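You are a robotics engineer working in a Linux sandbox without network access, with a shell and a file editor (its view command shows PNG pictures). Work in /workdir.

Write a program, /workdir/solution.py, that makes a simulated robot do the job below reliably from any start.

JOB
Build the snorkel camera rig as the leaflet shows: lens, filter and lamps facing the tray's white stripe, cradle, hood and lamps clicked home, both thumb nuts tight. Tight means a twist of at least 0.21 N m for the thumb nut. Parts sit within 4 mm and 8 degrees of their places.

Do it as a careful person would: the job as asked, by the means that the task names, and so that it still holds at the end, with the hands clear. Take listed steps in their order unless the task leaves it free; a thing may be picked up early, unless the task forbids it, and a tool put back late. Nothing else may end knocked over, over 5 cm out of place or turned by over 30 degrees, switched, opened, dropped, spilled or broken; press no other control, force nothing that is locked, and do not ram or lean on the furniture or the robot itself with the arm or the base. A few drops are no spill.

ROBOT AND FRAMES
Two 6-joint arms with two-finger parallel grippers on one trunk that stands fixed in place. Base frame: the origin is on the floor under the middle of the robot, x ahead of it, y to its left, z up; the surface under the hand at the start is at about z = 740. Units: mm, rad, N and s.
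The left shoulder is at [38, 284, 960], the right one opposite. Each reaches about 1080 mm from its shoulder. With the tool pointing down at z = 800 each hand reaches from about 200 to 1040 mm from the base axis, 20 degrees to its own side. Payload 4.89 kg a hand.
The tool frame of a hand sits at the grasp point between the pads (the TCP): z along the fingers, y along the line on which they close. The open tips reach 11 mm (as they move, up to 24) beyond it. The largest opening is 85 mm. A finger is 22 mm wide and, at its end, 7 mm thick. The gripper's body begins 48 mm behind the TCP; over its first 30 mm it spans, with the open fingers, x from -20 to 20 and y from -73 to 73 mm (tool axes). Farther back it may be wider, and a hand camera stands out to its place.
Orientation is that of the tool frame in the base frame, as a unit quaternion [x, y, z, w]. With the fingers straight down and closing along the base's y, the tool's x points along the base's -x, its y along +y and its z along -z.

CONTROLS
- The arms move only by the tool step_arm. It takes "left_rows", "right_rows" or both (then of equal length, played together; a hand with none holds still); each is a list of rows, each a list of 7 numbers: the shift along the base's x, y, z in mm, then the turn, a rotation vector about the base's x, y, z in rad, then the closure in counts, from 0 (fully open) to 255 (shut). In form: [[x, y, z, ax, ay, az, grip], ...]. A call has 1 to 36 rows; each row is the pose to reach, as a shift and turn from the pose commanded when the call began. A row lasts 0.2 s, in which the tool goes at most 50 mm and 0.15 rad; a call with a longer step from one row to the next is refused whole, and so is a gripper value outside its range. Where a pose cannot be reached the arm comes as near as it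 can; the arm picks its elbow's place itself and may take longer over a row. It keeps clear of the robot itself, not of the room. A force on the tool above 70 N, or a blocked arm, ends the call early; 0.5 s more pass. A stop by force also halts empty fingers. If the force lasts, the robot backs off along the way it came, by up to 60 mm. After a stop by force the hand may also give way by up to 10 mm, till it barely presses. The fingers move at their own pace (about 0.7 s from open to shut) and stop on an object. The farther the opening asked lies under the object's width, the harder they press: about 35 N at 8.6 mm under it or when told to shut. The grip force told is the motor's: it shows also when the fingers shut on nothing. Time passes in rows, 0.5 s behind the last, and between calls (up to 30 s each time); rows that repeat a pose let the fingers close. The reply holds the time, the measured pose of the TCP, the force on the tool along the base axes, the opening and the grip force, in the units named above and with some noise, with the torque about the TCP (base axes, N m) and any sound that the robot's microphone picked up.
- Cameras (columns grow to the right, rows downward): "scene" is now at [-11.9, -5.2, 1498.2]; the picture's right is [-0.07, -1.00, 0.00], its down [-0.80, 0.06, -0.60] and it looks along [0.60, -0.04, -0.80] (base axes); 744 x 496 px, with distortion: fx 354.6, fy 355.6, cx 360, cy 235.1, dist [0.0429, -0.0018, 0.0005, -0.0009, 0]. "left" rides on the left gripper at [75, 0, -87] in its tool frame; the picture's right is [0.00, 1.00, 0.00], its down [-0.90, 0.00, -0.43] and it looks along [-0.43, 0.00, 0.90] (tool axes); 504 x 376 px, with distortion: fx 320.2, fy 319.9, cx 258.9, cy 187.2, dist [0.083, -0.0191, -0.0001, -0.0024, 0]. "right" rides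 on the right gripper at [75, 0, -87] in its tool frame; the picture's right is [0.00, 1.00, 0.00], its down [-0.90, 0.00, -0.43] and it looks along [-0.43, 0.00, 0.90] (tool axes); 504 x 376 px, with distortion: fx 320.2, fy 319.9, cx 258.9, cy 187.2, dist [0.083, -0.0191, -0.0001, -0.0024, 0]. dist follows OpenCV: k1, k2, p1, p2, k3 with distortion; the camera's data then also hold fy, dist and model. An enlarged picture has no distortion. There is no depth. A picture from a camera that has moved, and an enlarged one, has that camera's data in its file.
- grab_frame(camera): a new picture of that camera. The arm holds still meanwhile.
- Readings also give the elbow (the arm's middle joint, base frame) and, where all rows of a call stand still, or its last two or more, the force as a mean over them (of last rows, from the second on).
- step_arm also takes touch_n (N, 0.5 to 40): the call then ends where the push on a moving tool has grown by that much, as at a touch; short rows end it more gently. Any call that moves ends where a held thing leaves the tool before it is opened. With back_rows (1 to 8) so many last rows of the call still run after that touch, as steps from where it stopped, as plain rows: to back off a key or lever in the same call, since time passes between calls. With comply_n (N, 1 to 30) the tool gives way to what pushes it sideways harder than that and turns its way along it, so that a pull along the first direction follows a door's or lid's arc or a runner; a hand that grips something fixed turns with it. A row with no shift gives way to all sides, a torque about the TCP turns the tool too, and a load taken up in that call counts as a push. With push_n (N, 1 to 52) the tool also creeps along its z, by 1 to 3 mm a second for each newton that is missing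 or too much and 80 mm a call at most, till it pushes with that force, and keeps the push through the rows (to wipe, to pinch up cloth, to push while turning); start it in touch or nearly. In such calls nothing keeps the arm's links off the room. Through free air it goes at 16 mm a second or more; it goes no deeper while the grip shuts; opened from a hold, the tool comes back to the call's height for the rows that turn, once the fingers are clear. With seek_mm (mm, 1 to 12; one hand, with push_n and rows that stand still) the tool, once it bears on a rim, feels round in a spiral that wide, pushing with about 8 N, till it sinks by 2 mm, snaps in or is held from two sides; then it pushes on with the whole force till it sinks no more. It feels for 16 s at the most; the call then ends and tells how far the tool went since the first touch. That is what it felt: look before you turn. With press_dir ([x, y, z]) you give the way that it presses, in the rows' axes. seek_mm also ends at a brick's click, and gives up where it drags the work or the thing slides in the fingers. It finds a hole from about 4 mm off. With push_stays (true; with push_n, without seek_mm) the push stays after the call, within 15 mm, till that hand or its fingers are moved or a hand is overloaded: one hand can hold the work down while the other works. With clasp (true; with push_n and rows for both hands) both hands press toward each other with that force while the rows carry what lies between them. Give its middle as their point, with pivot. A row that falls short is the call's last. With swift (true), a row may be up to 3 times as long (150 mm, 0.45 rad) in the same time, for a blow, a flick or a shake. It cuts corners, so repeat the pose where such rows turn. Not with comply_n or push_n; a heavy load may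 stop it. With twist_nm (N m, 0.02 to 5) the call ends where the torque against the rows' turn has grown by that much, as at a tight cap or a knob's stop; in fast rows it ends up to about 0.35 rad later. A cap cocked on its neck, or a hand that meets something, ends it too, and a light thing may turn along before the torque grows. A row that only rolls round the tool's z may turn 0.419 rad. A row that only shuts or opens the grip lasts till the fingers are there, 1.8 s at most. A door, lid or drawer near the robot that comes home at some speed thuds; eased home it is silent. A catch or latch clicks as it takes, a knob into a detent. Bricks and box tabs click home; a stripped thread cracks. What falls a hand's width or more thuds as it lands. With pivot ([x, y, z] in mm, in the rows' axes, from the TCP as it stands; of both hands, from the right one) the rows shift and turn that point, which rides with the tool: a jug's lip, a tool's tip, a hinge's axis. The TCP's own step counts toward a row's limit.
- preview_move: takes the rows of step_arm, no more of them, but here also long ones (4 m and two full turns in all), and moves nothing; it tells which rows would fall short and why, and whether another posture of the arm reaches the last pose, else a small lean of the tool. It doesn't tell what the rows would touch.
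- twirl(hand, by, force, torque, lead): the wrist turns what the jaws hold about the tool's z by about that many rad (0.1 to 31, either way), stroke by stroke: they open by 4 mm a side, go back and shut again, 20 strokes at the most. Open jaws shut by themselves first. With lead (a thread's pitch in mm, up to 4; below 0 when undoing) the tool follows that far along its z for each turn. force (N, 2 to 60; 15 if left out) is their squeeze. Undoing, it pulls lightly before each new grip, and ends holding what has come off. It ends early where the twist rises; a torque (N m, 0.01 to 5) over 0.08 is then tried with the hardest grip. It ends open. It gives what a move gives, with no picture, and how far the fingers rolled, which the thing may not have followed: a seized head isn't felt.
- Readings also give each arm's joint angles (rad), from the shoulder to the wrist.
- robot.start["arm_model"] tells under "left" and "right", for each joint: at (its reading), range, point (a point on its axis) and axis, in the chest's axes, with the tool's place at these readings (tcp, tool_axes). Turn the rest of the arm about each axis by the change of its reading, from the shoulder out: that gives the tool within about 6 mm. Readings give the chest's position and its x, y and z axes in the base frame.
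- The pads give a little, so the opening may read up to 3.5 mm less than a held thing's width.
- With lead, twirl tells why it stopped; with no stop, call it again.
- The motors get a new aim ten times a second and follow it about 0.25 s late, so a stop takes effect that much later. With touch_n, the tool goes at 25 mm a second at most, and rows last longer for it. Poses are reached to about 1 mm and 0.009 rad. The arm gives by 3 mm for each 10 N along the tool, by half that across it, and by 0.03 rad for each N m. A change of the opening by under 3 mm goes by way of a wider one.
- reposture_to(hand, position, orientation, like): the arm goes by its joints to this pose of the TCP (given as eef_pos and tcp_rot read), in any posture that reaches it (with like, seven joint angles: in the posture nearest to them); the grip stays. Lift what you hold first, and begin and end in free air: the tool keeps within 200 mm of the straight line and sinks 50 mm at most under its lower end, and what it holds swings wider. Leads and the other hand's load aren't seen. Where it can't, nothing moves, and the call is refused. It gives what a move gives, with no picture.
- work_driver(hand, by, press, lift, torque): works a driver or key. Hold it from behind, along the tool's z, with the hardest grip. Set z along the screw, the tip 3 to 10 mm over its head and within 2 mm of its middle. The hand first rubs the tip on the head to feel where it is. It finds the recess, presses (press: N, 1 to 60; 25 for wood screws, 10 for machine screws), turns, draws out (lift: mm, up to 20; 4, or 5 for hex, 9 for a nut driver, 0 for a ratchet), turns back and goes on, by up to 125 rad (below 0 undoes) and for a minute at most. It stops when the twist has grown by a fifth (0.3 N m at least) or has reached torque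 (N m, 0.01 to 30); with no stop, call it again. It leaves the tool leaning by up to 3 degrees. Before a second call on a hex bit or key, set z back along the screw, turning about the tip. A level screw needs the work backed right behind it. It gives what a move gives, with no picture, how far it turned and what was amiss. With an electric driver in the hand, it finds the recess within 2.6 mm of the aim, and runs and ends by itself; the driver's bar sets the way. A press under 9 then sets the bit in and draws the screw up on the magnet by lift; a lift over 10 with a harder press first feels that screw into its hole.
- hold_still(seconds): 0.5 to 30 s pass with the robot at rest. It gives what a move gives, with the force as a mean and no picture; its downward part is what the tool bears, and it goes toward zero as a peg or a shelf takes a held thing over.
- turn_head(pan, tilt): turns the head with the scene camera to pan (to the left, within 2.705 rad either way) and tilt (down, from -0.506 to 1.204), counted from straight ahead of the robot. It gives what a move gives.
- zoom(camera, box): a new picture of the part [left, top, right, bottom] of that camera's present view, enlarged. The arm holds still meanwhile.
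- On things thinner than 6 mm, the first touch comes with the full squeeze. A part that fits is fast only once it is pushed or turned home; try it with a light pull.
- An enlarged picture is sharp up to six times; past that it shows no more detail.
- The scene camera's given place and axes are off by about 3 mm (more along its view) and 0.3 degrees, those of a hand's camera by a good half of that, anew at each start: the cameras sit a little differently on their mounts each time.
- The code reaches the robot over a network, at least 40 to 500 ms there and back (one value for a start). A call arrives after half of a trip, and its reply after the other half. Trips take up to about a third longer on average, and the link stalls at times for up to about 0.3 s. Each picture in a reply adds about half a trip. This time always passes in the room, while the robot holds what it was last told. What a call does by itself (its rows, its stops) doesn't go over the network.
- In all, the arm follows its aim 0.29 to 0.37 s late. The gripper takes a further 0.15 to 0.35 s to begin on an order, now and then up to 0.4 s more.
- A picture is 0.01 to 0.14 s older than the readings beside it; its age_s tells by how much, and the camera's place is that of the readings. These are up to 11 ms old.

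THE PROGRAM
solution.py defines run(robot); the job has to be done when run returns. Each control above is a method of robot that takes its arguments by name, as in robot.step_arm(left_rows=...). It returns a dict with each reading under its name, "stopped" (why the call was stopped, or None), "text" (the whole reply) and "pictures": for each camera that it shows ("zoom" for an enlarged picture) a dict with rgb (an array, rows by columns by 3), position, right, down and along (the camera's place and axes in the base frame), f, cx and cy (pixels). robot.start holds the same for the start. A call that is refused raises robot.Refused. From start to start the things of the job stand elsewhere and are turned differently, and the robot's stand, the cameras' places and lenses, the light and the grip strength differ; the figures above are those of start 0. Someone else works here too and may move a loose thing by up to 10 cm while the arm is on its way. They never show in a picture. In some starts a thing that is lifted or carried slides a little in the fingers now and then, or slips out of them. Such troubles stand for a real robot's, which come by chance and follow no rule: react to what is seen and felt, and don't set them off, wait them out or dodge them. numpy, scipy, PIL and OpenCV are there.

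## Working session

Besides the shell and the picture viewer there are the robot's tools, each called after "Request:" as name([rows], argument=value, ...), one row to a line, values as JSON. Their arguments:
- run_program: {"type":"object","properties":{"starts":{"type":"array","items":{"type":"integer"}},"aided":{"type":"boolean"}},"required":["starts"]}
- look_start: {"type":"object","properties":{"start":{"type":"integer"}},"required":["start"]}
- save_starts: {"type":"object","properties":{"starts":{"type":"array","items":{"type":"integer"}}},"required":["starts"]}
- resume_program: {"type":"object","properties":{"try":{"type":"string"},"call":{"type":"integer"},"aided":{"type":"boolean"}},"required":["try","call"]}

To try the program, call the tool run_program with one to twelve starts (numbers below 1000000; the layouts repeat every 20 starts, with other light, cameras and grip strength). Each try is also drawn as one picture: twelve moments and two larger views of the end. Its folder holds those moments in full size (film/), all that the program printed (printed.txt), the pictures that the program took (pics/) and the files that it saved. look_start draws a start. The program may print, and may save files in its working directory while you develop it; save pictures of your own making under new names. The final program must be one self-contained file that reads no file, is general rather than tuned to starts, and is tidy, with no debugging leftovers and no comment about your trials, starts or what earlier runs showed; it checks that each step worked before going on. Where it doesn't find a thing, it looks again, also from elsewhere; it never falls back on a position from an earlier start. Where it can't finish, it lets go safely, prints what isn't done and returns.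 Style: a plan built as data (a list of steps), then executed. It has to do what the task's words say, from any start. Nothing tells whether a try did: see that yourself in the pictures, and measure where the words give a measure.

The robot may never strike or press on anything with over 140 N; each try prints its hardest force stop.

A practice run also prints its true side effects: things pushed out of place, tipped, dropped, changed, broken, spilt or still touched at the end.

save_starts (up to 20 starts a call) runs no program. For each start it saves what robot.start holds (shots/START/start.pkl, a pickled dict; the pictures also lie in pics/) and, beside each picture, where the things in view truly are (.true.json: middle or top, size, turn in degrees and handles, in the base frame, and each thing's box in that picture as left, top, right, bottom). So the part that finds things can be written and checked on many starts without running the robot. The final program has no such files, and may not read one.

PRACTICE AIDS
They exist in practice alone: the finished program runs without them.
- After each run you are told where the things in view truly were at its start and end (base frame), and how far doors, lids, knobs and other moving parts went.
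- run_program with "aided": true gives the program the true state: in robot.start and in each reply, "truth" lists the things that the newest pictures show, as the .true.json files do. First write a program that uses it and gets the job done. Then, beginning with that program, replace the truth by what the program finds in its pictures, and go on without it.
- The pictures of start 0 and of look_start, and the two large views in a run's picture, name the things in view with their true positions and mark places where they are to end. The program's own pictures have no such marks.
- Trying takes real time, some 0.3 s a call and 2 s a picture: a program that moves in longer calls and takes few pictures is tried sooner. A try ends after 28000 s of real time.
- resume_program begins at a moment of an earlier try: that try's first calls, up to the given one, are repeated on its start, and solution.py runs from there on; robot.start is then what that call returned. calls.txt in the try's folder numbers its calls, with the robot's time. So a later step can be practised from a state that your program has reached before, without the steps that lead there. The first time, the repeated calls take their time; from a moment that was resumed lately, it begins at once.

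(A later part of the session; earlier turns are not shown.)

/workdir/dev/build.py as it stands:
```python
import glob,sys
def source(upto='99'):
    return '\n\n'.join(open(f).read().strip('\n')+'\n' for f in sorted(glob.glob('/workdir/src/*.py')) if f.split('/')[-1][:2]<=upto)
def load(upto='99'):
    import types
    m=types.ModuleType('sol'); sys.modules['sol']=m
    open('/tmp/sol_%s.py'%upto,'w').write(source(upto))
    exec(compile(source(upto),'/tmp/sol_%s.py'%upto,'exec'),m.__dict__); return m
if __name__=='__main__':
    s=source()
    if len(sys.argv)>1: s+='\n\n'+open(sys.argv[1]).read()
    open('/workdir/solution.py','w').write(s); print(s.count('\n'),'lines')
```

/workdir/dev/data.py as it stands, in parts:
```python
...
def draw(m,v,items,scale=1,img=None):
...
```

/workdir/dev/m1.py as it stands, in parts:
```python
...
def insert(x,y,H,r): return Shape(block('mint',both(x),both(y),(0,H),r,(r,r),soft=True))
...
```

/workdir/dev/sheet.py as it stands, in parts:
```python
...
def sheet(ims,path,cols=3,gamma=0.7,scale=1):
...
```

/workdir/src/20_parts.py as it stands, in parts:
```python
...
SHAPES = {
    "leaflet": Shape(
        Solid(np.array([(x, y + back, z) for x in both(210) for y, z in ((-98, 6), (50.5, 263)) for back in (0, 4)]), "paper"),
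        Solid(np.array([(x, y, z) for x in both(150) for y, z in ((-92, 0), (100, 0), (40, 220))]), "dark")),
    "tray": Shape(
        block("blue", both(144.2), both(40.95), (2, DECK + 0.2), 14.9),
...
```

```bash
cd /workdir; for s in 1 5 6 7 16; do echo "== $s"; grep -E "rolled'|seek|###.*(:|show)|\?\?" runs/024_start$s/log.txt | grep -v -E "done|\?\? \['fingers" | sed -E "s/\{'by.*1.0\}//; s/\{'push_n': 6, 'seek_mm': 2.5\}/SEEK/" | cut -c1-170; done
```

```text
== 1
  121 257s l n3 [696.9, 122.8, 813.2] F [0.0, 0.0, 2.0] w 47.7 hood@[0.61, 0.63, 24.14] SEEK stopped in row 3 (left hand): it sank and bears again, or is held from two si
  146 307s l n3 [722.3, 114.9, 840.5] F [1.0, 2.0, 2.0] w 3.4 filter@[-7.61, -26.03, 30.36] SEEK stopped in row 3 (left hand): it sank and bears again, or is held from tw
  169 359s r n3 [671.3, 8.6, 902.1] F [0.0, -0.0, 0.0] w 41.5 weight@[-118.25, 0.52, 136.63] SEEK stopped in row 3 (right hand): it sank and bears again, or is held from 
  171 370s r n3 [672.3, 8.4, 821.8] F [0.0, -1.0, -2.0] w 41.5 weight@[-118.55, 0.03, 56.2] SEEK  {'the right tool went since the first touch': [1.1, 0.5, -80.1]}
  196 433s l n3 [715.4, 244.2, 849.3] F [0.0, 0.0, -1.0] w 39.9 weight@[117.07, -3.77, 84.5] SEEK  {'the left tool went since the first touch': [1.2, -1.1, -51.8]}
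  222 497s r n3 [671.5, 7.7, 868.4] F [-0.0, -0.0, -0.0] w 27.5 grip@[-119.06, 0.36, 56.5] SEEK  {'the right tool went since the first touch': [1.3, 0.8, -79.6]}
  295 652s r n3 [677.3, 12.5, 876.7] F [1.0, -0.0, 1.0] w 50.6 float@[-117.33, 1.76, 107.41] SEEK stopped in row 3 (right hand): it sank and bears again, or is held from 
  320 707s l n3 [719.0, 244.8, 876.4] F [0.0, 0.0, 0.0] w 51.6 float@[117.73, -1.11, 109.07] SEEK stopped in row 3 (left hand): it sank and bears again, or is held from t
  347 828s r n0 [677.2, 11.5, 904.5] F [-1.0, -1.0, -0.0] w 43.7    {'fingers rolled': 18.326, 'strokes': 7}
  348 895s r n0 [677.5, 11.3, 901.5] F [-0.0, -0.0, 0.0] w 43.7    {'fingers rolled': 15.708, 'strokes': 6}
  349 932s r n0 [677.0, 11.3, 901.0] F [0.0, -0.0, 1.0] w 43.0   the twist at the wrist rose to the torque asked for {'fingers rolled': 3.927, 'strokes': 4}
  374 986s l n3 [718.7, 244.3, 907.5] F [1.0, 0.0, 2.0] w 30.0 nut@[117.84, -1.75, 143.8] SEEK stopped in row 3 (left hand): it sank and bears again, or is held from two 
  382 1064s l n0 [717.7, 243.9, 904.5] F [-0.0, 1.0, 0.0] w 44.8    {'fingers rolled': 18.5, 'strokes': 7}
  383 1128s l n0 [717.9, 244.3, 902.5] F [0.0, 0.0, -0.0] w 44.8    {'fingers rolled': 15.708, 'strokes': 6}
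  384 1166s l n0 [717.9, 244.4, 902.3] F [1.0, 0.0, 0.0] w 44.8   the twist at the wrist rose to the torque asked for {'fingers rolled': 3.927, 'strokes': 4}
== 5
### cradle: the cradle has moved
  127 263s l n3 [594.9, -30.6, 814.9] F [-1.0, 1.0, 0.0] w 47.7 hood@[0.38, -0.26, 24.25] SEEK stopped in row 3 (left hand): it sank and bears again, or is held from two 
  172 358s r n3 [470.6, -2.9, 822.4] F [-0.0, -2.0, -2.0] w 42.0 weight@[117.55, 0.16, 55.73] SEEK  {'the right tool went since the first touch': [1.3, 0.8, -79.9]}
  197 412s r n3 [702.6, -68.0, 823.1] F [-1.0, 1.0, -1.0] w 40.0 weight@[-117.56, 0.47, 55.98] SEEK  {'the right tool went since the first touch': [0.6, 0.8, -80.0]}
  269 556s r n3 [548.6, -18.9, 895.4] F [2.0, 1.0, -2.0] w 28.1 bar@[0.7, 0.17, 126.89] SEEK stopped in row 3 (right hand): it sank and bears again, or is held from two s
  284 586s r n3 [546.8, -18.3, 887.1] F [0.0, 1.0, -1.0] w 28.1 bar@[0.56, 0.13, 121.95] SEEK stopped in row 3 (right hand): it sank and bears again, or is held from two 
  308 640s r n3 [475.3, 1.9, 877.2] F [0.0, -0.0, 1.0] w 51.0 float@[118.25, -0.04, 107.97] SEEK stopped in row 3 (right hand): it sank and bears again, or is held from t
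  332 691s r n3 [702.2, -59.3, 876.2] F [0.0, -1.0, 1.0] w 50.0 float@[-117.49, -1.39, 107.81] SEEK stopped in row 3 (right hand): it sank and bears again, or is held fro
  364 814s r n0 [474.7, 1.9, 906.2] F [-0.0, 1.0, 0.0] w 44.7    {'fingers rolled': 18.326, 'strokes': 7}
  365 881s r n0 [475.2, 2.0, 904.0] F [-0.0, -0.0, 0.0] w 44.7    {'fingers rolled': 15.708, 'strokes': 6}
  366 919s r n0 [475.2, 2.0, 903.7] F [0.0, 0.0, -0.0] w 44.7   the twist at the wrist rose to the torque asked for {'fingers rolled': 3.91, 'strokes': 4}
  394 1067s r n0 [702.7, -60.4, 906.8] F [-0.0, -0.0, 0.0] w 45.0    {'fingers rolled': 18.326, 'strokes': 7}
  395 1132s r n0 [703.3, -59.7, 904.3] F [0.0, -1.0, -0.0] w 45.0    {'fingers rolled': 15.708, 'strokes': 6}
  396 1170s r n0 [702.9, -59.9, 904.1] F [0.0, -0.0, 1.0] w 45.0   the twist at the wrist rose to the torque asked for {'fingers rolled': 3.91, 'strokes': 4}
== 6
  134 293s l n3 [643.9, 16.6, 840.7] F [-4.0, 3.0, 5.0] w 3.5 filter@[-5.16, -25.01, 29.91] SEEK  {'the left tool went since the first touch': [0.7, 0.0, -0.3]}
  159 356s r n3 [662.5, -107.9, 821.2] F [-0.0, -0.0, -1.0] w 40.0 weight@[117.32, 0.31, 55.69] SEEK  {'the right tool went since the first touch': [1.4, 0.0, -80.0]}
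  293 646s l n3 [668.7, 128.3, 876.0] F [-0.0, 0.0, 0.0] w 50.4 float@[-117.1, -0.58, 108.36] SEEK stopped in row 3 (left hand): it sank and bears again, or is held from 
  351 825s r n0 [668.6, -108.0, 905.3] F [-0.0, -1.0, 0.0] w 44.1    {'fingers rolled': 18.326, 'strokes': 7}
  352 890s r n0 [669.0, -107.9, 903.1] F [-0.0, 0.0, -0.0] w 44.1    {'fingers rolled': 15.708, 'strokes': 6}
  353 928s r n0 [668.8, -108.1, 902.9] F [0.0, 0.0, 0.0] w 43.1   the twist at the wrist rose to the torque asked for {'fingers rolled': 4.241, 'strokes': 4}
  387 1090s r n0 [668.7, 128.2, 905.1] F [1.0, -0.0, 1.0] w 44.1    {'fingers rolled': 18.326, 'strokes': 7}
  388 1157s r n0 [668.4, 127.9, 902.8] F [0.0, -1.0, -1.0] w 44.1    {'fingers rolled': 15.708, 'strokes': 6}
  389 1194s r n0 [668.5, 128.2, 902.6] F [-0.0, 0.0, 0.0] w 43.2   the twist at the wrist rose to the torque asked for {'fingers rolled': 4.241, 'strokes': 4}
== 7
### weight: the weight has moved
  255 629s l n3 [432.2, -65.1, 867.5] F [0.0, 1.0, -0.0] w 28.5 grip@[-117.38, 0.89, 56.2] SEEK  {'the left tool went since the first touch': [-0.1, 0.3, -79.7]}
  326 797s r n3 [431.0, -72.1, 877.5] F [0.0, -0.0, 1.0] w 50.3 float@[-117.82, 0.56, 108.15] SEEK stopped in row 3 (right hand): it sank and bears again, or is held from
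  352 923s r n0 [663.9, -34.7, 907.0] F [0.0, -0.0, -0.0] w 43.7    {'fingers rolled': 18.326, 'strokes': 7}
  353 988s r n0 [664.7, -34.3, 904.3] F [1.0, -0.0, -0.0] w 43.7    {'fingers rolled': 15.708, 'strokes': 6}
  354 1024s r n0 [664.9, -34.3, 903.4] F [-0.0, -1.0, -0.0] w 42.6   the twist at the wrist rose to the torque asked for {'fingers rolled': 3.665, 'strokes': 4}
  385 1154s r n0 [430.8, -71.8, 907.5] F [-0.0, -0.0, 1.0] w 43.6    {'fingers rolled': 18.326, 'strokes': 7}
  386 1219s r n0 [431.7, -71.9, 905.1] F [-1.0, -0.0, 0.0] w 43.6    {'fingers rolled': 15.708, 'strokes': 6}
  387 1256s r n0 [430.4, -72.1, 904.8] F [0.0, -0.0, -0.0] w 42.7   the twist at the wrist rose to the torque asked for {'fingers rolled': 4.835, 'strokes': 4}
== 16
  190 401s l n3 [666.4, 33.4, 821.6] F [0.0, -0.0, -0.0] w 40.0 weight@[-116.58, 0.82, 56.26] SEEK  
  217 467s r n3 [662.1, 24.3, 867.2] F [0.0, -1.0, -0.0] w 28.2 grip@[-118.58, -0.34, 56.93] SEEK  
  243 522s r n3 [660.9, -206.8, 872.5] F [0.0, -0.0, -1.0] w 28.3 grip@[118.48, -0.18, 61.66] SEEK  {'the right tool went since the first touch': [-0.9, 0.8, -75.1]}
  270 577s l n3 [669.1, -16.1, 863.2] F [0.0, 0.0, -2.0] w 27.9 bar@[1.39, 0.43, 98.49] SEEK stopped in row 3 (left hand): it sank and bears again, or is held from two si
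  345 798s r n0 [668.8, -208.2, 906.5] F [-0.0, 0.0, -1.0] w 44.7    {'fingers rolled': 18.151, 'strokes': 7}
  346 862s r n0 [669.1, -207.3, 905.2] F [0.0, 0.0, -0.0] w 44.7    {'fingers rolled': 15.708, 'strokes': 6}
  347 898s r n0 [668.6, -207.5, 904.6] F [0.0, 0.0, -0.0] w 44.7   the twist at the wrist rose to the torque asked for {'fingers rolled': 3.962, 'strokes': 4}
  374 1030s r n0 [669.4, 28.4, 906.8] F [-1.0, -0.0, -0.0] w 44.6    {'fingers rolled': 18.326, 'strokes': 7}
  375 1094s r n0 [669.4, 28.2, 904.7] F [-0.0, 0.0, -0.0] w 44.6    {'fingers rolled': 15.882, 'strokes': 6}
  376 1130s r n0 [669.0, 27.9, 904.6] F [0.0, -1.0, 0.0] w 43.4   the twist at the wrist rose to the torque asked for {'fingers rolled': 3.962, 'strokes': 4}
```

```bash
cd /workdir; awk '/> pick bar/{p=1} p' runs/024_start8/log.txt | sed 's/\[[0-9]*MB cpu [0-9]*\]//' | grep -v "look " | cut -c1-200 | head -120
```

```text
> pick bar  left tilt 0 effort 2.4
  246 584s r n17 [398.7, -598.9, 1078.2] F [2.0, -1.0, -0.0] w 36.8    
  247 588s l n17 [843.3, 82.8, 940.3] F [0.0, -0.0, -0.0] w 34.5    
  248 590s l n3 [842.9, 81.9, 850.3] F [-0.0, -0.0, 0.0] w 34.5    
> locate left bar 
     settle ['bar'] d [0.0, -0.0, 0.0] [0.0, 0.0, -0.0] share 0.73 s 1.0
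    at [844.0, 138.8, 740.5, -90.3]
  250 593s l n2 [843.8, 96.7, 850.6] F [-0.0, -1.0, 0.0] w 34.5    
  251 596s l n7 [843.8, 97.9, 780.4] F [-0.0, -0.0, -1.0] w 34.5  {'touch_n': 7}  
> confirm left bar 
     settle ['bar'] d [0.36, -0.25, 0.0] [0.0, 0.0, -0.0] share 0.70 s 1.0
  253 599s l n2 [843.9, 96.6, 766.3] F [0.0, 0.0, 0.0] w 34.5  {'touch_n': 7}  
  254 600s l n1 [844.1, 97.7, 765.2] F [0.0, 1.0, 1.0] w 34.5    
  255 602s l n1 [844.0, 97.7, 765.1] F [-0.0, 0.0, 0.0] w 27.8    
  256 604s l n5 [843.8, 97.9, 850.9] F [0.0, -0.0, -2.0] w 27.8 bar@[-78.68, 125.83, 85.98]   
> seat left bar 
  257 606s l n5 [843.1, 97.8, 989.8] F [0.0, 0.0, -2.0] w 27.8 bar@[-78.58, 125.13, 224.88]   
  258 611s l n18 [745.4, 101.4, 990.2] F [-0.0, 0.0, -2.0] w 27.8 bar@[-8.49, 53.04, 225.11]   
  259 613s l n6 [719.0, 102.5, 990.2] F [-0.0, -0.0, -1.0] w 27.8 bar@[-0.24, 0.56, 225.1]   
  260 614s l n2 [719.0, 102.1, 946.2] F [1.0, -1.0, -3.0] w 27.8 bar@[0.16, 0.09, 181.1]   
> measure_hold left 
     settle ['bar'] d [1.27, 0.17, 0.15] [-0.004, 0.0, 0.003] share 0.71 s 5
     settle ['bar'] d [9.67, -1.27, 0.18] [-0.005, 0.0, -0.054] share 0.69 s 5
     settle ['bar'] d [26.41, -9.35, -1.6] [0.01, -0.004, 0.353] share 0.62 s 5
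     settle ['bar'] d [0.5, 0.06, 0.13] [-0.004, 0.0, -0.0] share 0.69 s 0.4
> aim left 
     settle ['tray'] d [-0.1, 0.24, 1.23] [0.0, 0.0, -0.002] share 0.79 s 0.6
  263 618s l n2 [718.9, 102.0, 946.4] F [0.0, -0.0, -2.0] w 27.8 bar@[0.17, 0.09, 180.83]   
  264 619s l n2 [719.0, 102.1, 936.7] F [-1.0, -0.0, -2.0] w 27.8 bar@[0.07, 0.6, 171.13] {'touch_n': 5}  
  265 620s l n1 [719.2, 102.1, 932.4] F [0.0, 0.0, -3.0] w 27.8 bar@[0.0, 0.45, 166.71] {'touch_n': 5}  
  266 622s l n8 [719.2, 102.2, 929.4] F [-0.0, -1.0, -2.0] w 27.8 bar@[0.05, 0.38, 163.94] {'touch_n': 5} TOUCH 
  267 640s l n3 [718.8, 100.9, 928.5] F [1.0, 0.0, 3.0] w 27.8 bar@[1.38, 0.5, 163.1] {'push_n': 6, 'seek_mm': 2.5}  {'the left tool went since the first touch': [-0.3, -1.2, -0.7]}
  268 641s l n2 [718.9, 101.1, 946.7] F [0.0, 0.0, -2.0] w 27.8 bar@[1.15, 0.4, 181.24]   
> measure_tray left 
  269 645s l n13 [776.4, 61.0, 1002.4] F [-0.0, -0.0, -2.0] w 27.8 bar@[-0.4, 16.26, 237.11]   
     settle ['tray'] d [0.54, 0.72, 0.0] [0.0, 0.0, -0.0] share 0.76 s 3.0
  271 649s l n13 [720.2, 101.4, 946.8] F [1.0, 0.0, -2.0] w 27.8 bar@[0.16, 0.68, 181.17]   
> measure_hold left 
     settle ['bar'] d [-0.04, 1.45, -0.43] [0.002, 0.002, 0.076] share 0.66 s 5
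     settle ['bar'] d [0.0, 1.26, -0.41] [0.002, 0.001, -0.039] share 0.65 s 5
     settle ['bar'] d [37.28, -5.79, -0.42] [0.008, -0.002, 0.488] share 0.69 s 5
     settle ['bar'] d [-0.18, 0.06, -0.35] [0.007, 0.001, 0.004] share 0.65 s 0.4
> aim left 
     settle ['tray'] d [-0.41, -0.41, 1.41] [0.0, 0.0, -0.003] share 0.78 s 0.6
  274 653s l n2 [718.5, 101.6, 947.1] F [-1.0, 0.0, -2.0] w 27.8 bar@[-0.39, -1.02, 181.62]   
  275 654s l n3 [719.7, 101.6, 936.1] F [-1.0, -1.0, -3.0] w 27.8 bar@[-0.18, -0.23, 170.97] {'touch_n': 5}  
  276 656s l n2 [719.7, 101.8, 932.2] F [-1.0, -0.0, -2.0] w 27.8 bar@[-0.44, 0.39, 166.96] {'touch_n': 5}  
  277 658s l n8 [719.6, 102.2, 928.7] F [0.0, 0.0, -2.0] w 27.8 bar@[-0.78, -0.33, 163.57] {'touch_n': 5} TOUCH 
  278 675s l n3 [720.3, 100.4, 927.9] F [-0.0, -1.0, 4.0] w 27.8 bar@[1.02, -0.04, 162.77] {'push_n': 6, 'seek_mm': 2.5}  {'the left tool went since the first touch': [0.3, -1.7, -0.6]}
  279 677s l n2 [719.7, 100.7, 946.7] F [-0.0, -0.0, -2.0] w 27.8 bar@[0.76, -0.27, 181.63]   
> measure_tray left 
  280 680s l n13 [778.0, 60.0, 1002.5] F [0.0, 0.0, -2.0] w 27.8 bar@[-0.16, 17.24, 237.17]   
     settle ['tray'] d [-0.09, 0.27, 0.0] [0.0, 0.0, 0.0] share 0.75 s 3.0
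  282 685s l n13 [719.6, 102.1, 947.0] F [-0.0, 0.0, -3.0] w 27.8 bar@[-0.64, -0.22, 181.82]   
> measure_hold left 
     settle ['bar'] d [0.09, 3.03, 0.04] [0.003, -0.001, 0.032] share 0.73 s 5
     settle ['bar'] d [33.42, -8.21, -0.05] [0.003, -0.0, 0.392] share 0.70 s 5
     settle ['bar'] d [2.06, 0.91, -0.03] [-0.002, 0.001, -0.027] share 0.66 s 5
     settle ['bar'] d [-0.39, -0.06, 0.02] [0.003, -0.001, 0.006] share 0.67 s 0.4
> aim left 
     settle ['tray'] d [-0.27, -0.62, 1.13] [0.0, 0.0, -0.003] share 0.77 s 0.6
  285 688s l n2 [718.2, 102.1, 947.5] F [1.0, 0.0, -2.0] w 27.8 bar@[-0.41, -1.72, 182.88]   
  286 690s l n3 [719.9, 101.8, 935.3] F [0.0, 0.0, -3.0] w 27.8 bar@[-0.15, 0.1, 170.62] {'touch_n': 5}  
  287 691s l n2 [719.8, 101.8, 931.9] F [-0.0, 1.0, -2.0] w 27.8 bar@[-0.15, 0.0, 167.22] {'touch_n': 5}  
  288 693s l n8 [719.6, 101.9, 928.0] F [-1.0, 0.0, -2.0] w 27.8 bar@[-0.28, -0.38, 163.26] {'touch_n': 5} TOUCH 
  289 711s l n3 [719.3, 100.3, 927.3] F [-0.0, 0.0, 3.0] w 27.8 bar@[1.42, -0.36, 162.74] {'push_n': 6, 'seek_mm': 2.5}  {'the left tool went since the first touch': [-0.4, -1.6, -0.6]}
  290 712s l n2 [719.2, 101.2, 945.9] F [0.0, 2.0, -2.0] w 27.8 bar@[0.45, -0.81, 181.22]   
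> measure_tray left 
  291 716s l n13 [777.8, 59.7, 1002.5] F [0.0, -0.0, -2.0] w 27.8 bar@[0.2, 16.57, 237.61]   
     settle ['tray'] d [0.2, 0.03, 0.0] [0.0, 0.0, -0.001] share 0.75 s 3.0
### bar: the bar does not go onto its seat
> recover 
  293 718s l n2 [777.8, 59.8, 1002.5] F [0.0, 1.0, -2.0] w 27.8 bar@[-0.02, 16.56, 237.59]   
> set_down left 
  294 724s l n18 [530.9, -210.2, 850.3] F [-0.0, -0.0, -1.0] w 27.8 bar@[299.86, -159.19, 85.6]   
> measure_hold left 
     settle ['bar'] d [0.34, -1.16, -0.06] [-0.002, 0.001, 0.009] share 0.71 s 5
     settle ['bar'] d [12.96, 1.38, -0.12] [-0.001, 0.001, 0.06] share 0.73 s 5
     settle ['bar'] d [-9.86, -3.94, -0.09] [-0.002, 0.001, -0.133] share 0.72 s 5
     settle ['bar'] d [-0.03, -0.11, -0.05] [-0.002, 0.001, 0.002] share 0.72 s 0.4
  296 726s l n2 [531.1, -210.3, 849.8] F [0.0, -0.0, -2.0] w 27.8 bar@[299.92, -158.61, 85.3]   
  297 732s l n21 [530.3, -210.0, 764.2] F [0.0, -0.0, -0.0] w 27.8 bar@[299.59, -159.5, -0.46] {'touch_n': 5} TOUCH 
  298 733s l n1 [530.4, -210.0, 764.4] F [-0.0, 0.0, 0.0] w 36.2    
  299 735s l n5 [530.2, -209.5, 848.4] F [-0.0, 0.0, -0.0] w 36.2    
  300 737s r n2 [398.8, -599.5, 1078.7] F [-0.0, -0.0, 0.0] w 36.8    
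> pick bar  left tilt 0 effort 1.3
  301 740s l n2 [530.0, -210.6, 850.3] F [0.0, -1.0, 1.0] w 44.3    
> locate left bar 
     settle ['bar'] d [-0.05, 0.0, 0.0] [0.0, 0.0, -0.0] share 0.69 s 1.0
    at [564.8, -244.8, 740.5, 135.2]
  303 742s l n2 [535.6, -213.8, 850.2] F [-0.0, -0.0, -1.0] w 44.3    
  304 746s l n7 [535.4, -214.5, 781.2] F [-0.0, -0.0, 1.0] w 44.3  {'touch_n': 7}  
> confirm left bar 
     settle ['bar'] d [0.12, -0.14, 0.0] [0.0, 0.0, 0.0] share 0.74 s 1.0
  306 748s l n2 [535.4, -214.6, 765.0] F [-0.0, 0.0, 1.0] w 44.3  {'touch_n': 7}  
  307 750s l n1 [535.6, -214.7, 766.3] F [0.0, -1.0, -0.0] w 44.3    
  308 751s l n1 [535.5, -214.7, 766.3] F [0.0, 1.0, -0.0] w 28.3    
  309 753s l n5 [535.3, -215.1, 850.1] F [1.0, -0.0, -1.0] w 28.3 bar@[304.67, -154.67, 83.61]   
> seat left bar 
  310 755s l n4 [535.4, -216.2, 941.1] F [-0.0, 1.0, -2.0] w 28.3 bar@[305.77, -154.57, 174.61]   
  311 758s l n10 [721.0, 103.1, 948.4] F [-1.0, 0.0, -1.0] w 28.3 bar@[-1.52, 1.14, 182.07]   
> measure_hold left 
     settle ['bar'] d [0.84, 1.07, -0.11] [-0.01, 0.003, 0.05] share 0.67 s 5
     settle ['bar'] d [-1.08, 1.37, -0.07] [-0.01, 0.002, -0.066] share 0.65 s 5
     settle ['bar'] d [1.7, -0.93, -0.02] [-0.01, 0.002, -0.048] share 0.68 s 5
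     settle ['bar'] d [0.19, -0.09, -0.11] [-0.004, 0.002, -0.0] share 0.68 s 0.4
> aim left 
     settle ['tray'] d [-0.4, -0.38, 1.41] [0.0, 0.0, -0.001] share 0.77 s 0.6
  314 762s l n2 [719.7, 101.7, 948.4] F [1.0, 0.0, -2.0] w 28.3 bar@[0.3, -0.33, 182.22]   
  315 763s l n3 [718.6, 102.0, 936.9] F [-1.0, 0.0, -2.0] w 28.3 bar@[-0.3, -1.57, 170.25] {'touch_n': 5}  
  316 765s l n2 [719.3, 102.9, 933.5] F [-0.0, -1.0, -2.0] w 28.3 bar@[-1.2, -0.74, 166.85] {'touch_n': 5}  
  317 767s l n8 [719.2, 102.3, 930.3] F [0.0, 0.0, -1.0] w 28.3 bar@[-0.45, -0.78, 163.88] {'touch_n': 5} TOUCH 
  318 771s l n3 [720.4, 102.8, 925.0] F [0.0, 0.0, -2.0] w 28.3 bar@[-1.71, 0.83, 157.41] {'push_n': 6, 'seek_mm': 2.5} stopped in row 3 (left hand): it sank and bears again, or is held from two sides
  319 773s l n3 [721.2, 103.5, 910.8] F [-0.0, 0.0, 2.0] w 28.3 bar@[-1.92, 1.02, 143.97] {'touch_n': 5}  
  320 774s l n1 [721.1, 103.5, 908.6] F [-1.0, -0.0, -1.0] w 28.3 bar@[-1.69, 1.0, 142.12] {'touch_n': 5} TOUCH 
  321 776s l n2 [721.9, 104.1, 908.6] F [-0.0, -0.0, -1.0] w 28.3 bar@[-2.29, 1.74, 142.12] {'touch_n': 5} TOUCH 
  322 777s l n3 [722.0, 104.4, 949.8] F [-0.0, -0.0, -2.0] w 28.3 bar@[-2.63, 1.8, 183.26]   
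> measure_tray left 
  323 781s l n13 [778.4, 60.0, 1002.4] F [-0.0, 1.0, -2.0] w 28.3 bar@[0.08, 16.79, 236.01]   
     settle ['tray'] d [-0.29, -0.07, 0.0] [0.0, 0.0, -0.003] share 0.72 s 3.0
```

```bash
cd /workdir; export OMP_NUM_THREADS=1 OPENBLAS_NUM_THREADS=1; awk '/^  323 /{p=1} p' runs/024_start8/log.txt | sed 's/\[[0-9]*MB cpu [0-9]*\]//' | grep -v -E "look |s 5$" | cut -c1-180 | head -60; cat > dev/q5.py <<'E'
import sys; sys.path.insert(0,'dev')
import build,views,data,sheet,numpy as np
m=build.load()
ims=[]
for p in sys.argv[3:]:
    v=views.load(m,'runs/%s/v%04d.pkl'%(sys.argv[1],int(p)))
    items=[(m.SHAPES[k],T) for k,T,c in v.d['things'] if k in sys.argv[2].split(',') and T is not None]
    ims.append(data.draw(m,v,items,1))
sheet.sheet(ims,'pics/q5.png',3,1)
E
python dev/q5.py 024_start8 bar 249 252 261 262 302 312
```

```text
  323 781s l n13 [778.4, 60.0, 1002.4] F [-0.0, 1.0, -2.0] w 28.3 bar@[0.08, 16.79, 236.01]   
     settle ['tray'] d [-0.29, -0.07, 0.0] [0.0, 0.0, -0.003] share 0.72 s 3.0
  325 786s l n13 [720.7, 102.0, 948.7] F [-1.0, -0.0, -2.0] w 28.3 bar@[0.08, 0.46, 182.25]   
> measure_hold left 
     settle ['bar'] d [0.01, 0.0, 0.45] [-0.004, -0.002, 0.001] share 0.15 s 0.4
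> aim left 
     settle ['tray'] d [-0.0, -1.35, 0.24] [0.0, 0.0, 0.002] share 0.70 s 0.6
  328 790s l n4 [718.2, 110.5, 948.7] F [0.0, -1.0, -1.0] w 28.3 bar@[-0.01, -1.86, 183.72]   
  329 791s l n3 [718.9, 111.4, 936.0] F [1.0, 0.0, -1.0] w 28.3 bar@[-0.92, -1.17, 171.02] {'touch_n': 5}  
  330 792s l n1 [719.2, 110.0, 931.9] F [0.0, -0.0, -1.0] w 28.3 bar@[0.44, -1.15, 166.84] {'touch_n': 5}  
  331 795s l n8 [718.3, 110.6, 909.3] F [1.0, 0.0, 2.0] w 28.3 bar@[-0.37, -1.87, 143.82] {'touch_n': 5}  
  332 796s l n1 [718.6, 110.4, 907.2] F [-0.0, -0.0, -0.0] w 28.3 bar@[0.12, -1.55, 142.29] {'touch_n': 5} TOUCH 
  333 798s l n2 [718.7, 110.4, 907.1] F [0.0, 0.0, 1.0] w 28.3 bar@[0.08, -1.49, 142.12] {'touch_n': 5} TOUCH 
  334 800s l n3 [717.7, 110.2, 946.9] F [-2.0, 0.0, -2.0] w 28.3 bar@[0.11, -2.38, 181.55]   
> measure_tray left 
  335 803s l n13 [661.6, 60.3, 1002.5] F [-0.0, -1.0, -1.0] w 28.3 bar@[0.65, -17.28, 224.1]   
     settle ['tray'] d [0.09, -0.89, 0.0] [0.0, 0.0, 0.003] share 0.58 s 3.0
  337 808s l n13 [718.5, 111.2, 947.2] F [0.0, 1.0, -2.0] w 28.3 bar@[-0.74, -0.57, 182.4]   
> measure_hold left 
     settle ['bar'] d [-0.04, -0.0, 0.1] [0.0, -0.001, -0.001] share 0.09 s 0.4
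> aim left 
     settle ['tray'] d [-0.08, 0.11, -0.05] [0.0, 0.0, 0.0] share 0.60 s 0.6
  340 811s l n3 [719.7, 109.9, 947.9] F [-0.0, 9.0, -2.0] w 28.3 bar@[-3.84, 1.5, 182.83]   
  341 814s l n3 [718.5, 107.4, 936.4] F [0.0, 1.0, -2.0] w 28.3 bar@[-0.76, 0.47, 172.43] {'touch_n': 5} TOUCH 
  342 815s l n2 [718.6, 107.4, 931.7] F [-0.0, -0.0, -2.0] w 28.3 bar@[-0.91, 0.56, 167.44] {'touch_n': 5}  
  343 818s l n8 [718.8, 106.4, 907.8] F [1.0, 0.0, 1.0] w 28.3 bar@[-0.04, 0.76, 143.29] {'touch_n': 5}  
  344 819s l n1 [718.8, 106.8, 903.8] F [0.0, -1.0, 2.0] w 28.3 bar@[-0.4, 0.29, 139.35] {'touch_n': 5}  
  345 820s l n14 [718.8, 106.8, 903.7] F [-0.0, 0.0, 1.0] w 28.3 bar@[-0.3, 0.34, 139.44] {'touch_n': 5} TOUCH 
  346 822s l n14 [718.7, 107.3, 903.8] F [-0.0, -0.0, 0.0] w 28.3 bar@[-0.8, 0.71, 139.56] {'touch_n': 5} TOUCH 
  347 823s l n3 [718.5, 107.3, 946.0] F [0.0, -0.0, -2.0] w 28.3 bar@[-0.84, 0.52, 181.68]   
> measure_tray left 
  348 827s l n13 [660.1, 60.0, 1002.0] F [-0.0, -1.0, -2.0] w 28.3 bar@[-0.23, -33.49, 216.24]   
     settle ['tray'] d [0.6, 4.14, 0.0] [0.0, 0.0, 0.011] share 0.17 s 3.0
> locate left tray 
### bar: the tray is not where it was
> recover 
  351 844s l n2 [660.1, 60.1, 1002.6] F [0.0, -0.0, -2.0] w 28.3    
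> set_down left 
  352 848s l n8 [677.7, 63.5, 854.0] F [1.0, 1.0, 4.0] w 28.3    
> measure_hold left 
     settle ['bar'] d [0.33, 0.38, 0.14] [-0.002, -0.002, 0.007] share 0.12 s 0.4
  354 851s l n4 [685.5, 54.2, 851.2] F [-1.0, -0.0, -2.0] w 28.3    
  355 853s l n21 [685.2, 54.2, 850.1] F [-0.0, 0.0, -1.0] w 28.3  {'touch_n': 5} TOUCH 
  356 854s l n21 [685.8, 54.1, 848.8] F [0.0, 0.0, -2.0] w 28.3  {'touch_n': 5} TOUCH 
  357 856s l n1 [686.1, 53.9, 850.0] F [0.0, -1.0, -0.0] w 36.5    
  358 857s l n3 [686.1, 52.9, 879.3] F [1.0, 0.0, -0.0] w 36.5    
  359 859s r n2 [398.8, -599.5, 1078.5] F [0.0, -0.0, -0.0] w 36.8    
> survey 
  360 863s l n16 [399.9, 599.7, 1079.1] F [-0.0, -0.0, 0.0] w 36.5    
    [('leaflet', [980.0, 136.0, 740.0, -88.0]), ('tray', [717.0, 54.0, 740.0, -89.0]), ('bar', [809.0, 18.0, 740.0, 128.0]), ('stand', [702.0, 387.0, 740.0, -101.0]), ('hood', [717
> measure_tray left 
  366 884s l n15 [658.5, 53.9, 1002.1] F [1.0, 0.0, 0.0] w 36.5    
     settle ['tray'] d [-0.11, 0.5, 0.0] [0.0, 0.0, -0.006] share 0.56 s 3.0
> pick bar  right tilt 0 effort 2.1
  368 890s l n15 [401.2, 600.3, 1080.8] F [0.0, 0.0, 0.0] w 36.5    
  369 895s r n18 [833.6, -15.6, 870.4] F [1.0, 0.0, -0.0] w 43.6    
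> locate right bar 
### bar: the bar is not where it was
> recover 
  371 898s l n2 [401.7, 600.0, 1081.0] F [-0.0, 0.0, -1.0] w 36.5    
```

View /workdir/pics/q5.png

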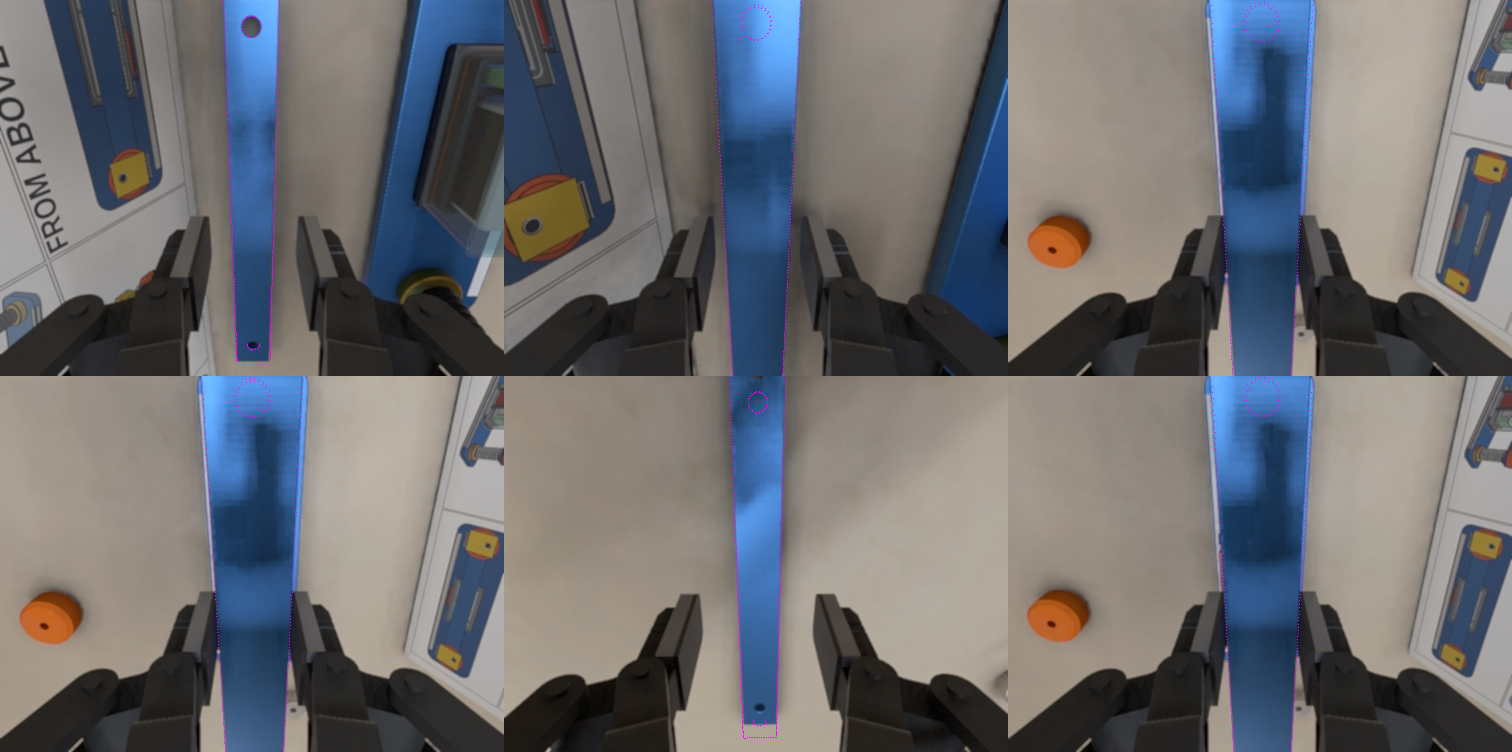

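```bash
cd /workdir; export OMP_NUM_THREADS=1 OPENBLAS_NUM_THREADS=1; awk '/done: insert/{p=1} p' runs/024_start2/log.txt | sed 's/\[[0-9]*MB cpu [0-9]*\]//' | cut -c1-330 | head -24; awk '/done: cradle/{p=1} p' runs/024_start4/log.txt | sed 's/\[[0-9]*MB cpu [0-9]*\]//' | cut -c1-200 | head -14; grep -A3 "> survey" runs/024_start4/log.txt | tail -1 | cut -c1-300; grep -B1 -A0 "> study cradle" runs/024_start4/log.txt | head -1;  awk '/> pick bar/{p=1} /done: bar/{p=0} p' runs/024_start5/log.txt | sed 's/\[[0-9]*MB cpu [0-9]*\]//' | grep -v -E "look |s 5$" | cut -c1-180
```

```text
### done: insert
> study hood 
  93 196s l n11 [408.9, 416.2, 878.9] F [-1.0, 0.0, -0.0] w 39.4    
> locate left hood 
  94 look locate bias [0.4, -0.4, 0.1]
     settle ['hood'] d [0.35, 0.36, 0.0] [0.0, 0.0, -0.0] share 0.48 s 1.0
    at [401.6, 365.2, 740.5, 32.5]
> pick hood  right tilt 0 effort 1.9
  95 202s l n14 [401.2, 603.5, 1079.9] F [1.0, 1.0, 1.0] w 39.4    
  96 208s r n23 [395.3, 362.6, 876.0] F [-1.0, -0.0, 1.0] w 63.0    
> locate right hood 
  97 look locate bias [-1.0, 0.7, 0.4]
### hood: the hood is not where it was
> recover 
  98 211s l n2 [401.1, 603.4, 1079.8] F [1.0, -0.0, -0.0] w 39.4    
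  99 212s r n2 [395.3, 363.0, 876.0] F [-1.0, 0.0, 0.0] w 63.0    
> survey 
  100 218s r n23 [400.8, -603.4, 1079.0] F [-1.0, -1.0, -0.0] w 63.0    
    [('leaflet', [883.0, 10.0, 740.0, -89.0]), ('tray', [590.0, 135.0, 740.0, -99.0]), ('bar', [707.0, 148.0, 740.0, -98.0]), ('stand', [768.0, 415.0, 740.0, -70.0]), ('hood', [401.0, 363.0, 740.0, 33.0]), ('cradle', [590.0, 135.0, 754.0, -99.0]), ('camera', [591.0, 141.0, 764.0, -99.0]), ('lamp', [420.0, 241.0, 740.0, -133.0]),
> measure_tray left 
  106 231s l n12 [532.8, 140.5, 1003.4] F [-0.0, 0.0, 1.0] w 39.4    
  107 look measure_tray bias [0.3, -0.0, 0.0]
     settle ['tray'] d [0.05, 0.19, 0.0] [0.0, 0.0, -0.004] share 0.75 s 3.0
> study hood 
### done: cradle
> study camera 
  49 132s l n18 [887.5, 277.5, 897.7] F [-1.0, -0.0, -1.0] w 47.3    
  50 135s l n6 [914.5, 336.3, 870.7] F [0.0, 0.0, 0.0] w 47.3    
> locate left camera 
  51 look locate bias [-0.4, 0.0, -0.3]
     settle ['camera'] d [-0.04, 0.01, 0.0] [0.0, 0.0, -0.001] share 0.74 s 1.0
    at [976.9, 338.3, 740.4, -91.0]
> relay camera 
### camera: there is no way to bring the camera to its seat
> recover 
  52 167s l n2 [914.4, 336.1, 870.8] F [0.0, -0.0, -0.0] w 47.3    
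  53 168s r n2 [400.1, -600.7, 1079.3] F [1.0, -0.0, -1.0] w 85.3    
> relay camera 
    [('leaflet', [1048.0, 66.0, 740.0, -87.0]), ('tray', [714.0, 52.0, 740.0, -90.0]), ('bar', [822.0, -30.0, 740.0, 95.0]), ('stand', [881.0, 353.0, 740.0, -84.0]), ('hood', [652.0, 447.0, 740.0, -157.0]), ('cradle', [752.0, 307.0, 740.0, -103.0]), ('camera', [969.0, 327.0, 740.0, -91.0]), ('lamp',
    [[0.39, -0.47, 0.28, 1.07, -0.35, -1.14, 0.0012, -0.0001, -0.0023], [-0.39, 0.47, -0.28, 0.53, 1.37, -2.33, 0.0014, -0.0006, 0.004]] [718.79, 60.06, 740.4]
> pick bar  right tilt 0 effort 1.3
  250 526s r n8 [800.6, -140.5, 849.5] F [-0.0, -1.0, -1.0] w 44.5    
> locate right bar 
     settle ['bar'] d [0.06, 0.0, 0.0] [0.0, 0.0, 0.0] share 0.80 s 1.0
    at [799.5, -98.4, 741.1, -86.8]
  252 528s r n2 [802.8, -140.3, 850.7] F [-0.0, -1.0, -0.0] w 44.5    
  253 532s r n7 [802.5, -139.2, 781.4] F [-0.0, -1.0, -0.0] w 44.5  {'touch_n': 7}  
> confirm right bar 
     settle ['bar'] d [-0.43, 0.17, 0.0] [0.0, 0.0, -0.0] share 0.82 s 1.0
  255 533s r n2 [801.4, -139.2, 766.6] F [0.0, 1.0, -0.0] w 44.5  {'touch_n': 7}  
  256 534s r n1 [801.3, -140.9, 766.3] F [-0.0, -0.0, -0.0] w 44.5    
  257 536s r n1 [801.3, -141.0, 766.4] F [0.0, 0.0, 1.0] w 28.1    
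  258 538s r n5 [802.2, -141.4, 850.5] F [-0.0, -0.0, -3.0] w 28.1 bar@[-221.73, 10.8, 83.86]   
> seat right bar 
  259 540s r n4 [802.7, -140.9, 939.7] F [1.0, -0.0, -3.0] w 28.1 bar@[-222.08, 10.19, 173.06]   
  260 544s r n15 [547.8, -19.6, 950.0] F [0.0, -1.0, -2.0] w 28.1 bar@[-0.38, 0.81, 183.59]   
> measure_hold right 
     settle ['bar'] d [0.22, 0.28, -0.13] [0.0, 0.001, 0.003] share 0.78 s 0.4
> aim right 
     settle ['tray'] d [0.52, 0.11, 0.06] [0.0, 0.0, -0.001] share 0.78 s 0.6
  263 546s r n2 [546.6, -18.0, 950.3] F [0.0, 0.0, -1.0] w 28.1 bar@[1.4, 0.04, 184.1]   
  264 547s r n3 [547.7, -17.9, 937.1] F [-0.0, -0.0, -2.0] w 28.1 bar@[0.37, -0.35, 170.9] {'touch_n': 5}  
  265 549s r n2 [547.2, -17.9, 933.0] F [0.0, 0.0, -3.0] w 28.1 bar@[1.08, 0.03, 166.43] {'touch_n': 5}  
  266 551s r n8 [547.9, -17.6, 910.2] F [0.0, -0.0, -2.0] w 28.1 bar@[0.41, -0.72, 143.74] {'touch_n': 5}  
  267 552s r n1 [548.0, -18.8, 904.8] F [-0.0, 0.0, -2.0] w 28.1 bar@[0.0, 0.41, 138.34] {'touch_n': 5}  
  268 554s r n14 [547.6, -18.4, 902.3] F [0.0, 1.0, -2.0] w 28.1 bar@[0.51, 0.39, 135.81] {'touch_n': 5} TOUCH 
  269 556s r n3 [548.6, -18.9, 895.4] F [2.0, 1.0, -2.0] w 28.1 bar@[0.7, 0.17, 126.89] {'push_n': 6, 'seek_mm': 2.5} stopped in row 3 (right hand): it sank and bears again, or is 
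  270 559s r n9 [548.1, -17.9, 868.0] F [-0.0, -0.0, -2.0] w 28.1 bar@[-0.14, -0.31, 102.01] {'touch_n': 5} TOUCH 
  271 560s r n4 [548.2, -18.4, 867.3] F [0.0, 0.0, -2.0] w 28.1 bar@[-0.09, -0.06, 100.85] {'touch_n': 5} TOUCH 
  272 562s r n5 [548.0, -17.8, 947.6] F [0.0, 0.0, -2.0] w 28.1 bar@[0.3, -0.53, 181.08]   
> measure_tray right 
  273 565s r n13 [573.7, -86.7, 1004.4] F [-1.0, 0.0, -3.0] w 28.1 bar@[-0.37, 16.63, 237.67]   
     settle ['tray'] d [0.11, -0.11, 0.0] [0.0, 0.0, -0.0] share 0.78 s 3.0
  275 569s r n13 [547.3, -17.7, 948.5] F [1.0, -0.0, -3.0] w 28.1 bar@[0.89, -0.49, 182.07]   
> measure_hold right 
     settle ['bar'] d [0.47, 0.24, 0.13] [0.001, -0.002, 0.007] share 0.78 s 0.4
> aim right 
     settle ['tray'] d [0.39, 0.09, 0.85] [0.0, 0.0, -0.001] share 0.82 s 0.6
  278 572s r n2 [548.3, -18.5, 948.5] F [1.0, 0.0, -3.0] w 28.1 bar@[-0.17, 0.32, 182.03]   
  279 573s r n3 [547.6, -18.6, 937.7] F [1.0, 0.0, -2.0] w 28.1 bar@[0.48, 0.6, 171.23] {'touch_n': 5}  
  280 574s r n1 [547.5, -18.9, 933.5] F [1.0, -0.0, -3.0] w 28.1 bar@[0.52, 0.38, 166.99] {'touch_n': 5}  
  281 577s r n8 [548.2, -17.6, 909.5] F [0.0, -0.0, -2.0] w 28.1 bar@[0.28, -0.69, 142.84] {'touch_n': 5}  
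  282 578s r n2 [548.1, -17.9, 905.4] F [0.0, 0.0, -2.0] w 28.1 bar@[0.09, -0.41, 139.08] {'touch_n': 5}  
  283 580s r n14 [547.0, -18.4, 902.4] F [0.0, 1.0, -2.0] w 28.1 bar@[0.88, 0.21, 136.32] {'touch_n': 5} TOUCH 
  284 586s r n3 [546.8, -18.3, 887.1] F [0.0, 1.0, -1.0] w 28.1 bar@[0.56, 0.13, 121.95] {'push_n': 6, 'seek_mm': 2.5} stopped in row 3 (right hand): it sank and bears again, or is
  285 588s r n8 [547.9, -18.2, 864.4] F [-0.0, -0.0, -2.0] w 28.1 bar@[0.46, -0.11, 97.66] {'touch_n': 5} TOUCH 
  286 590s r n1 [547.8, -18.2, 864.5] F [0.0, -0.0, 0.0] w 36.5    
  287 592s r n3 [547.3, -17.2, 892.4] F [1.0, -0.0, -0.0] w 36.5    
> measure_tray right 
  288 595s r n13 [574.0, -86.0, 1004.9] F [0.0, 0.0, -0.0] w 36.5    
     settle ['tray'] d [0.23, -0.02, 0.0] [0.0, 0.0, 0.001] share 0.79 s 3.0
> is_seated bar 
     settle ['bar'] d [-0.26, -0.42, -1.1] [0.0, 0.0, -0.0] share 0.81 s 1
```

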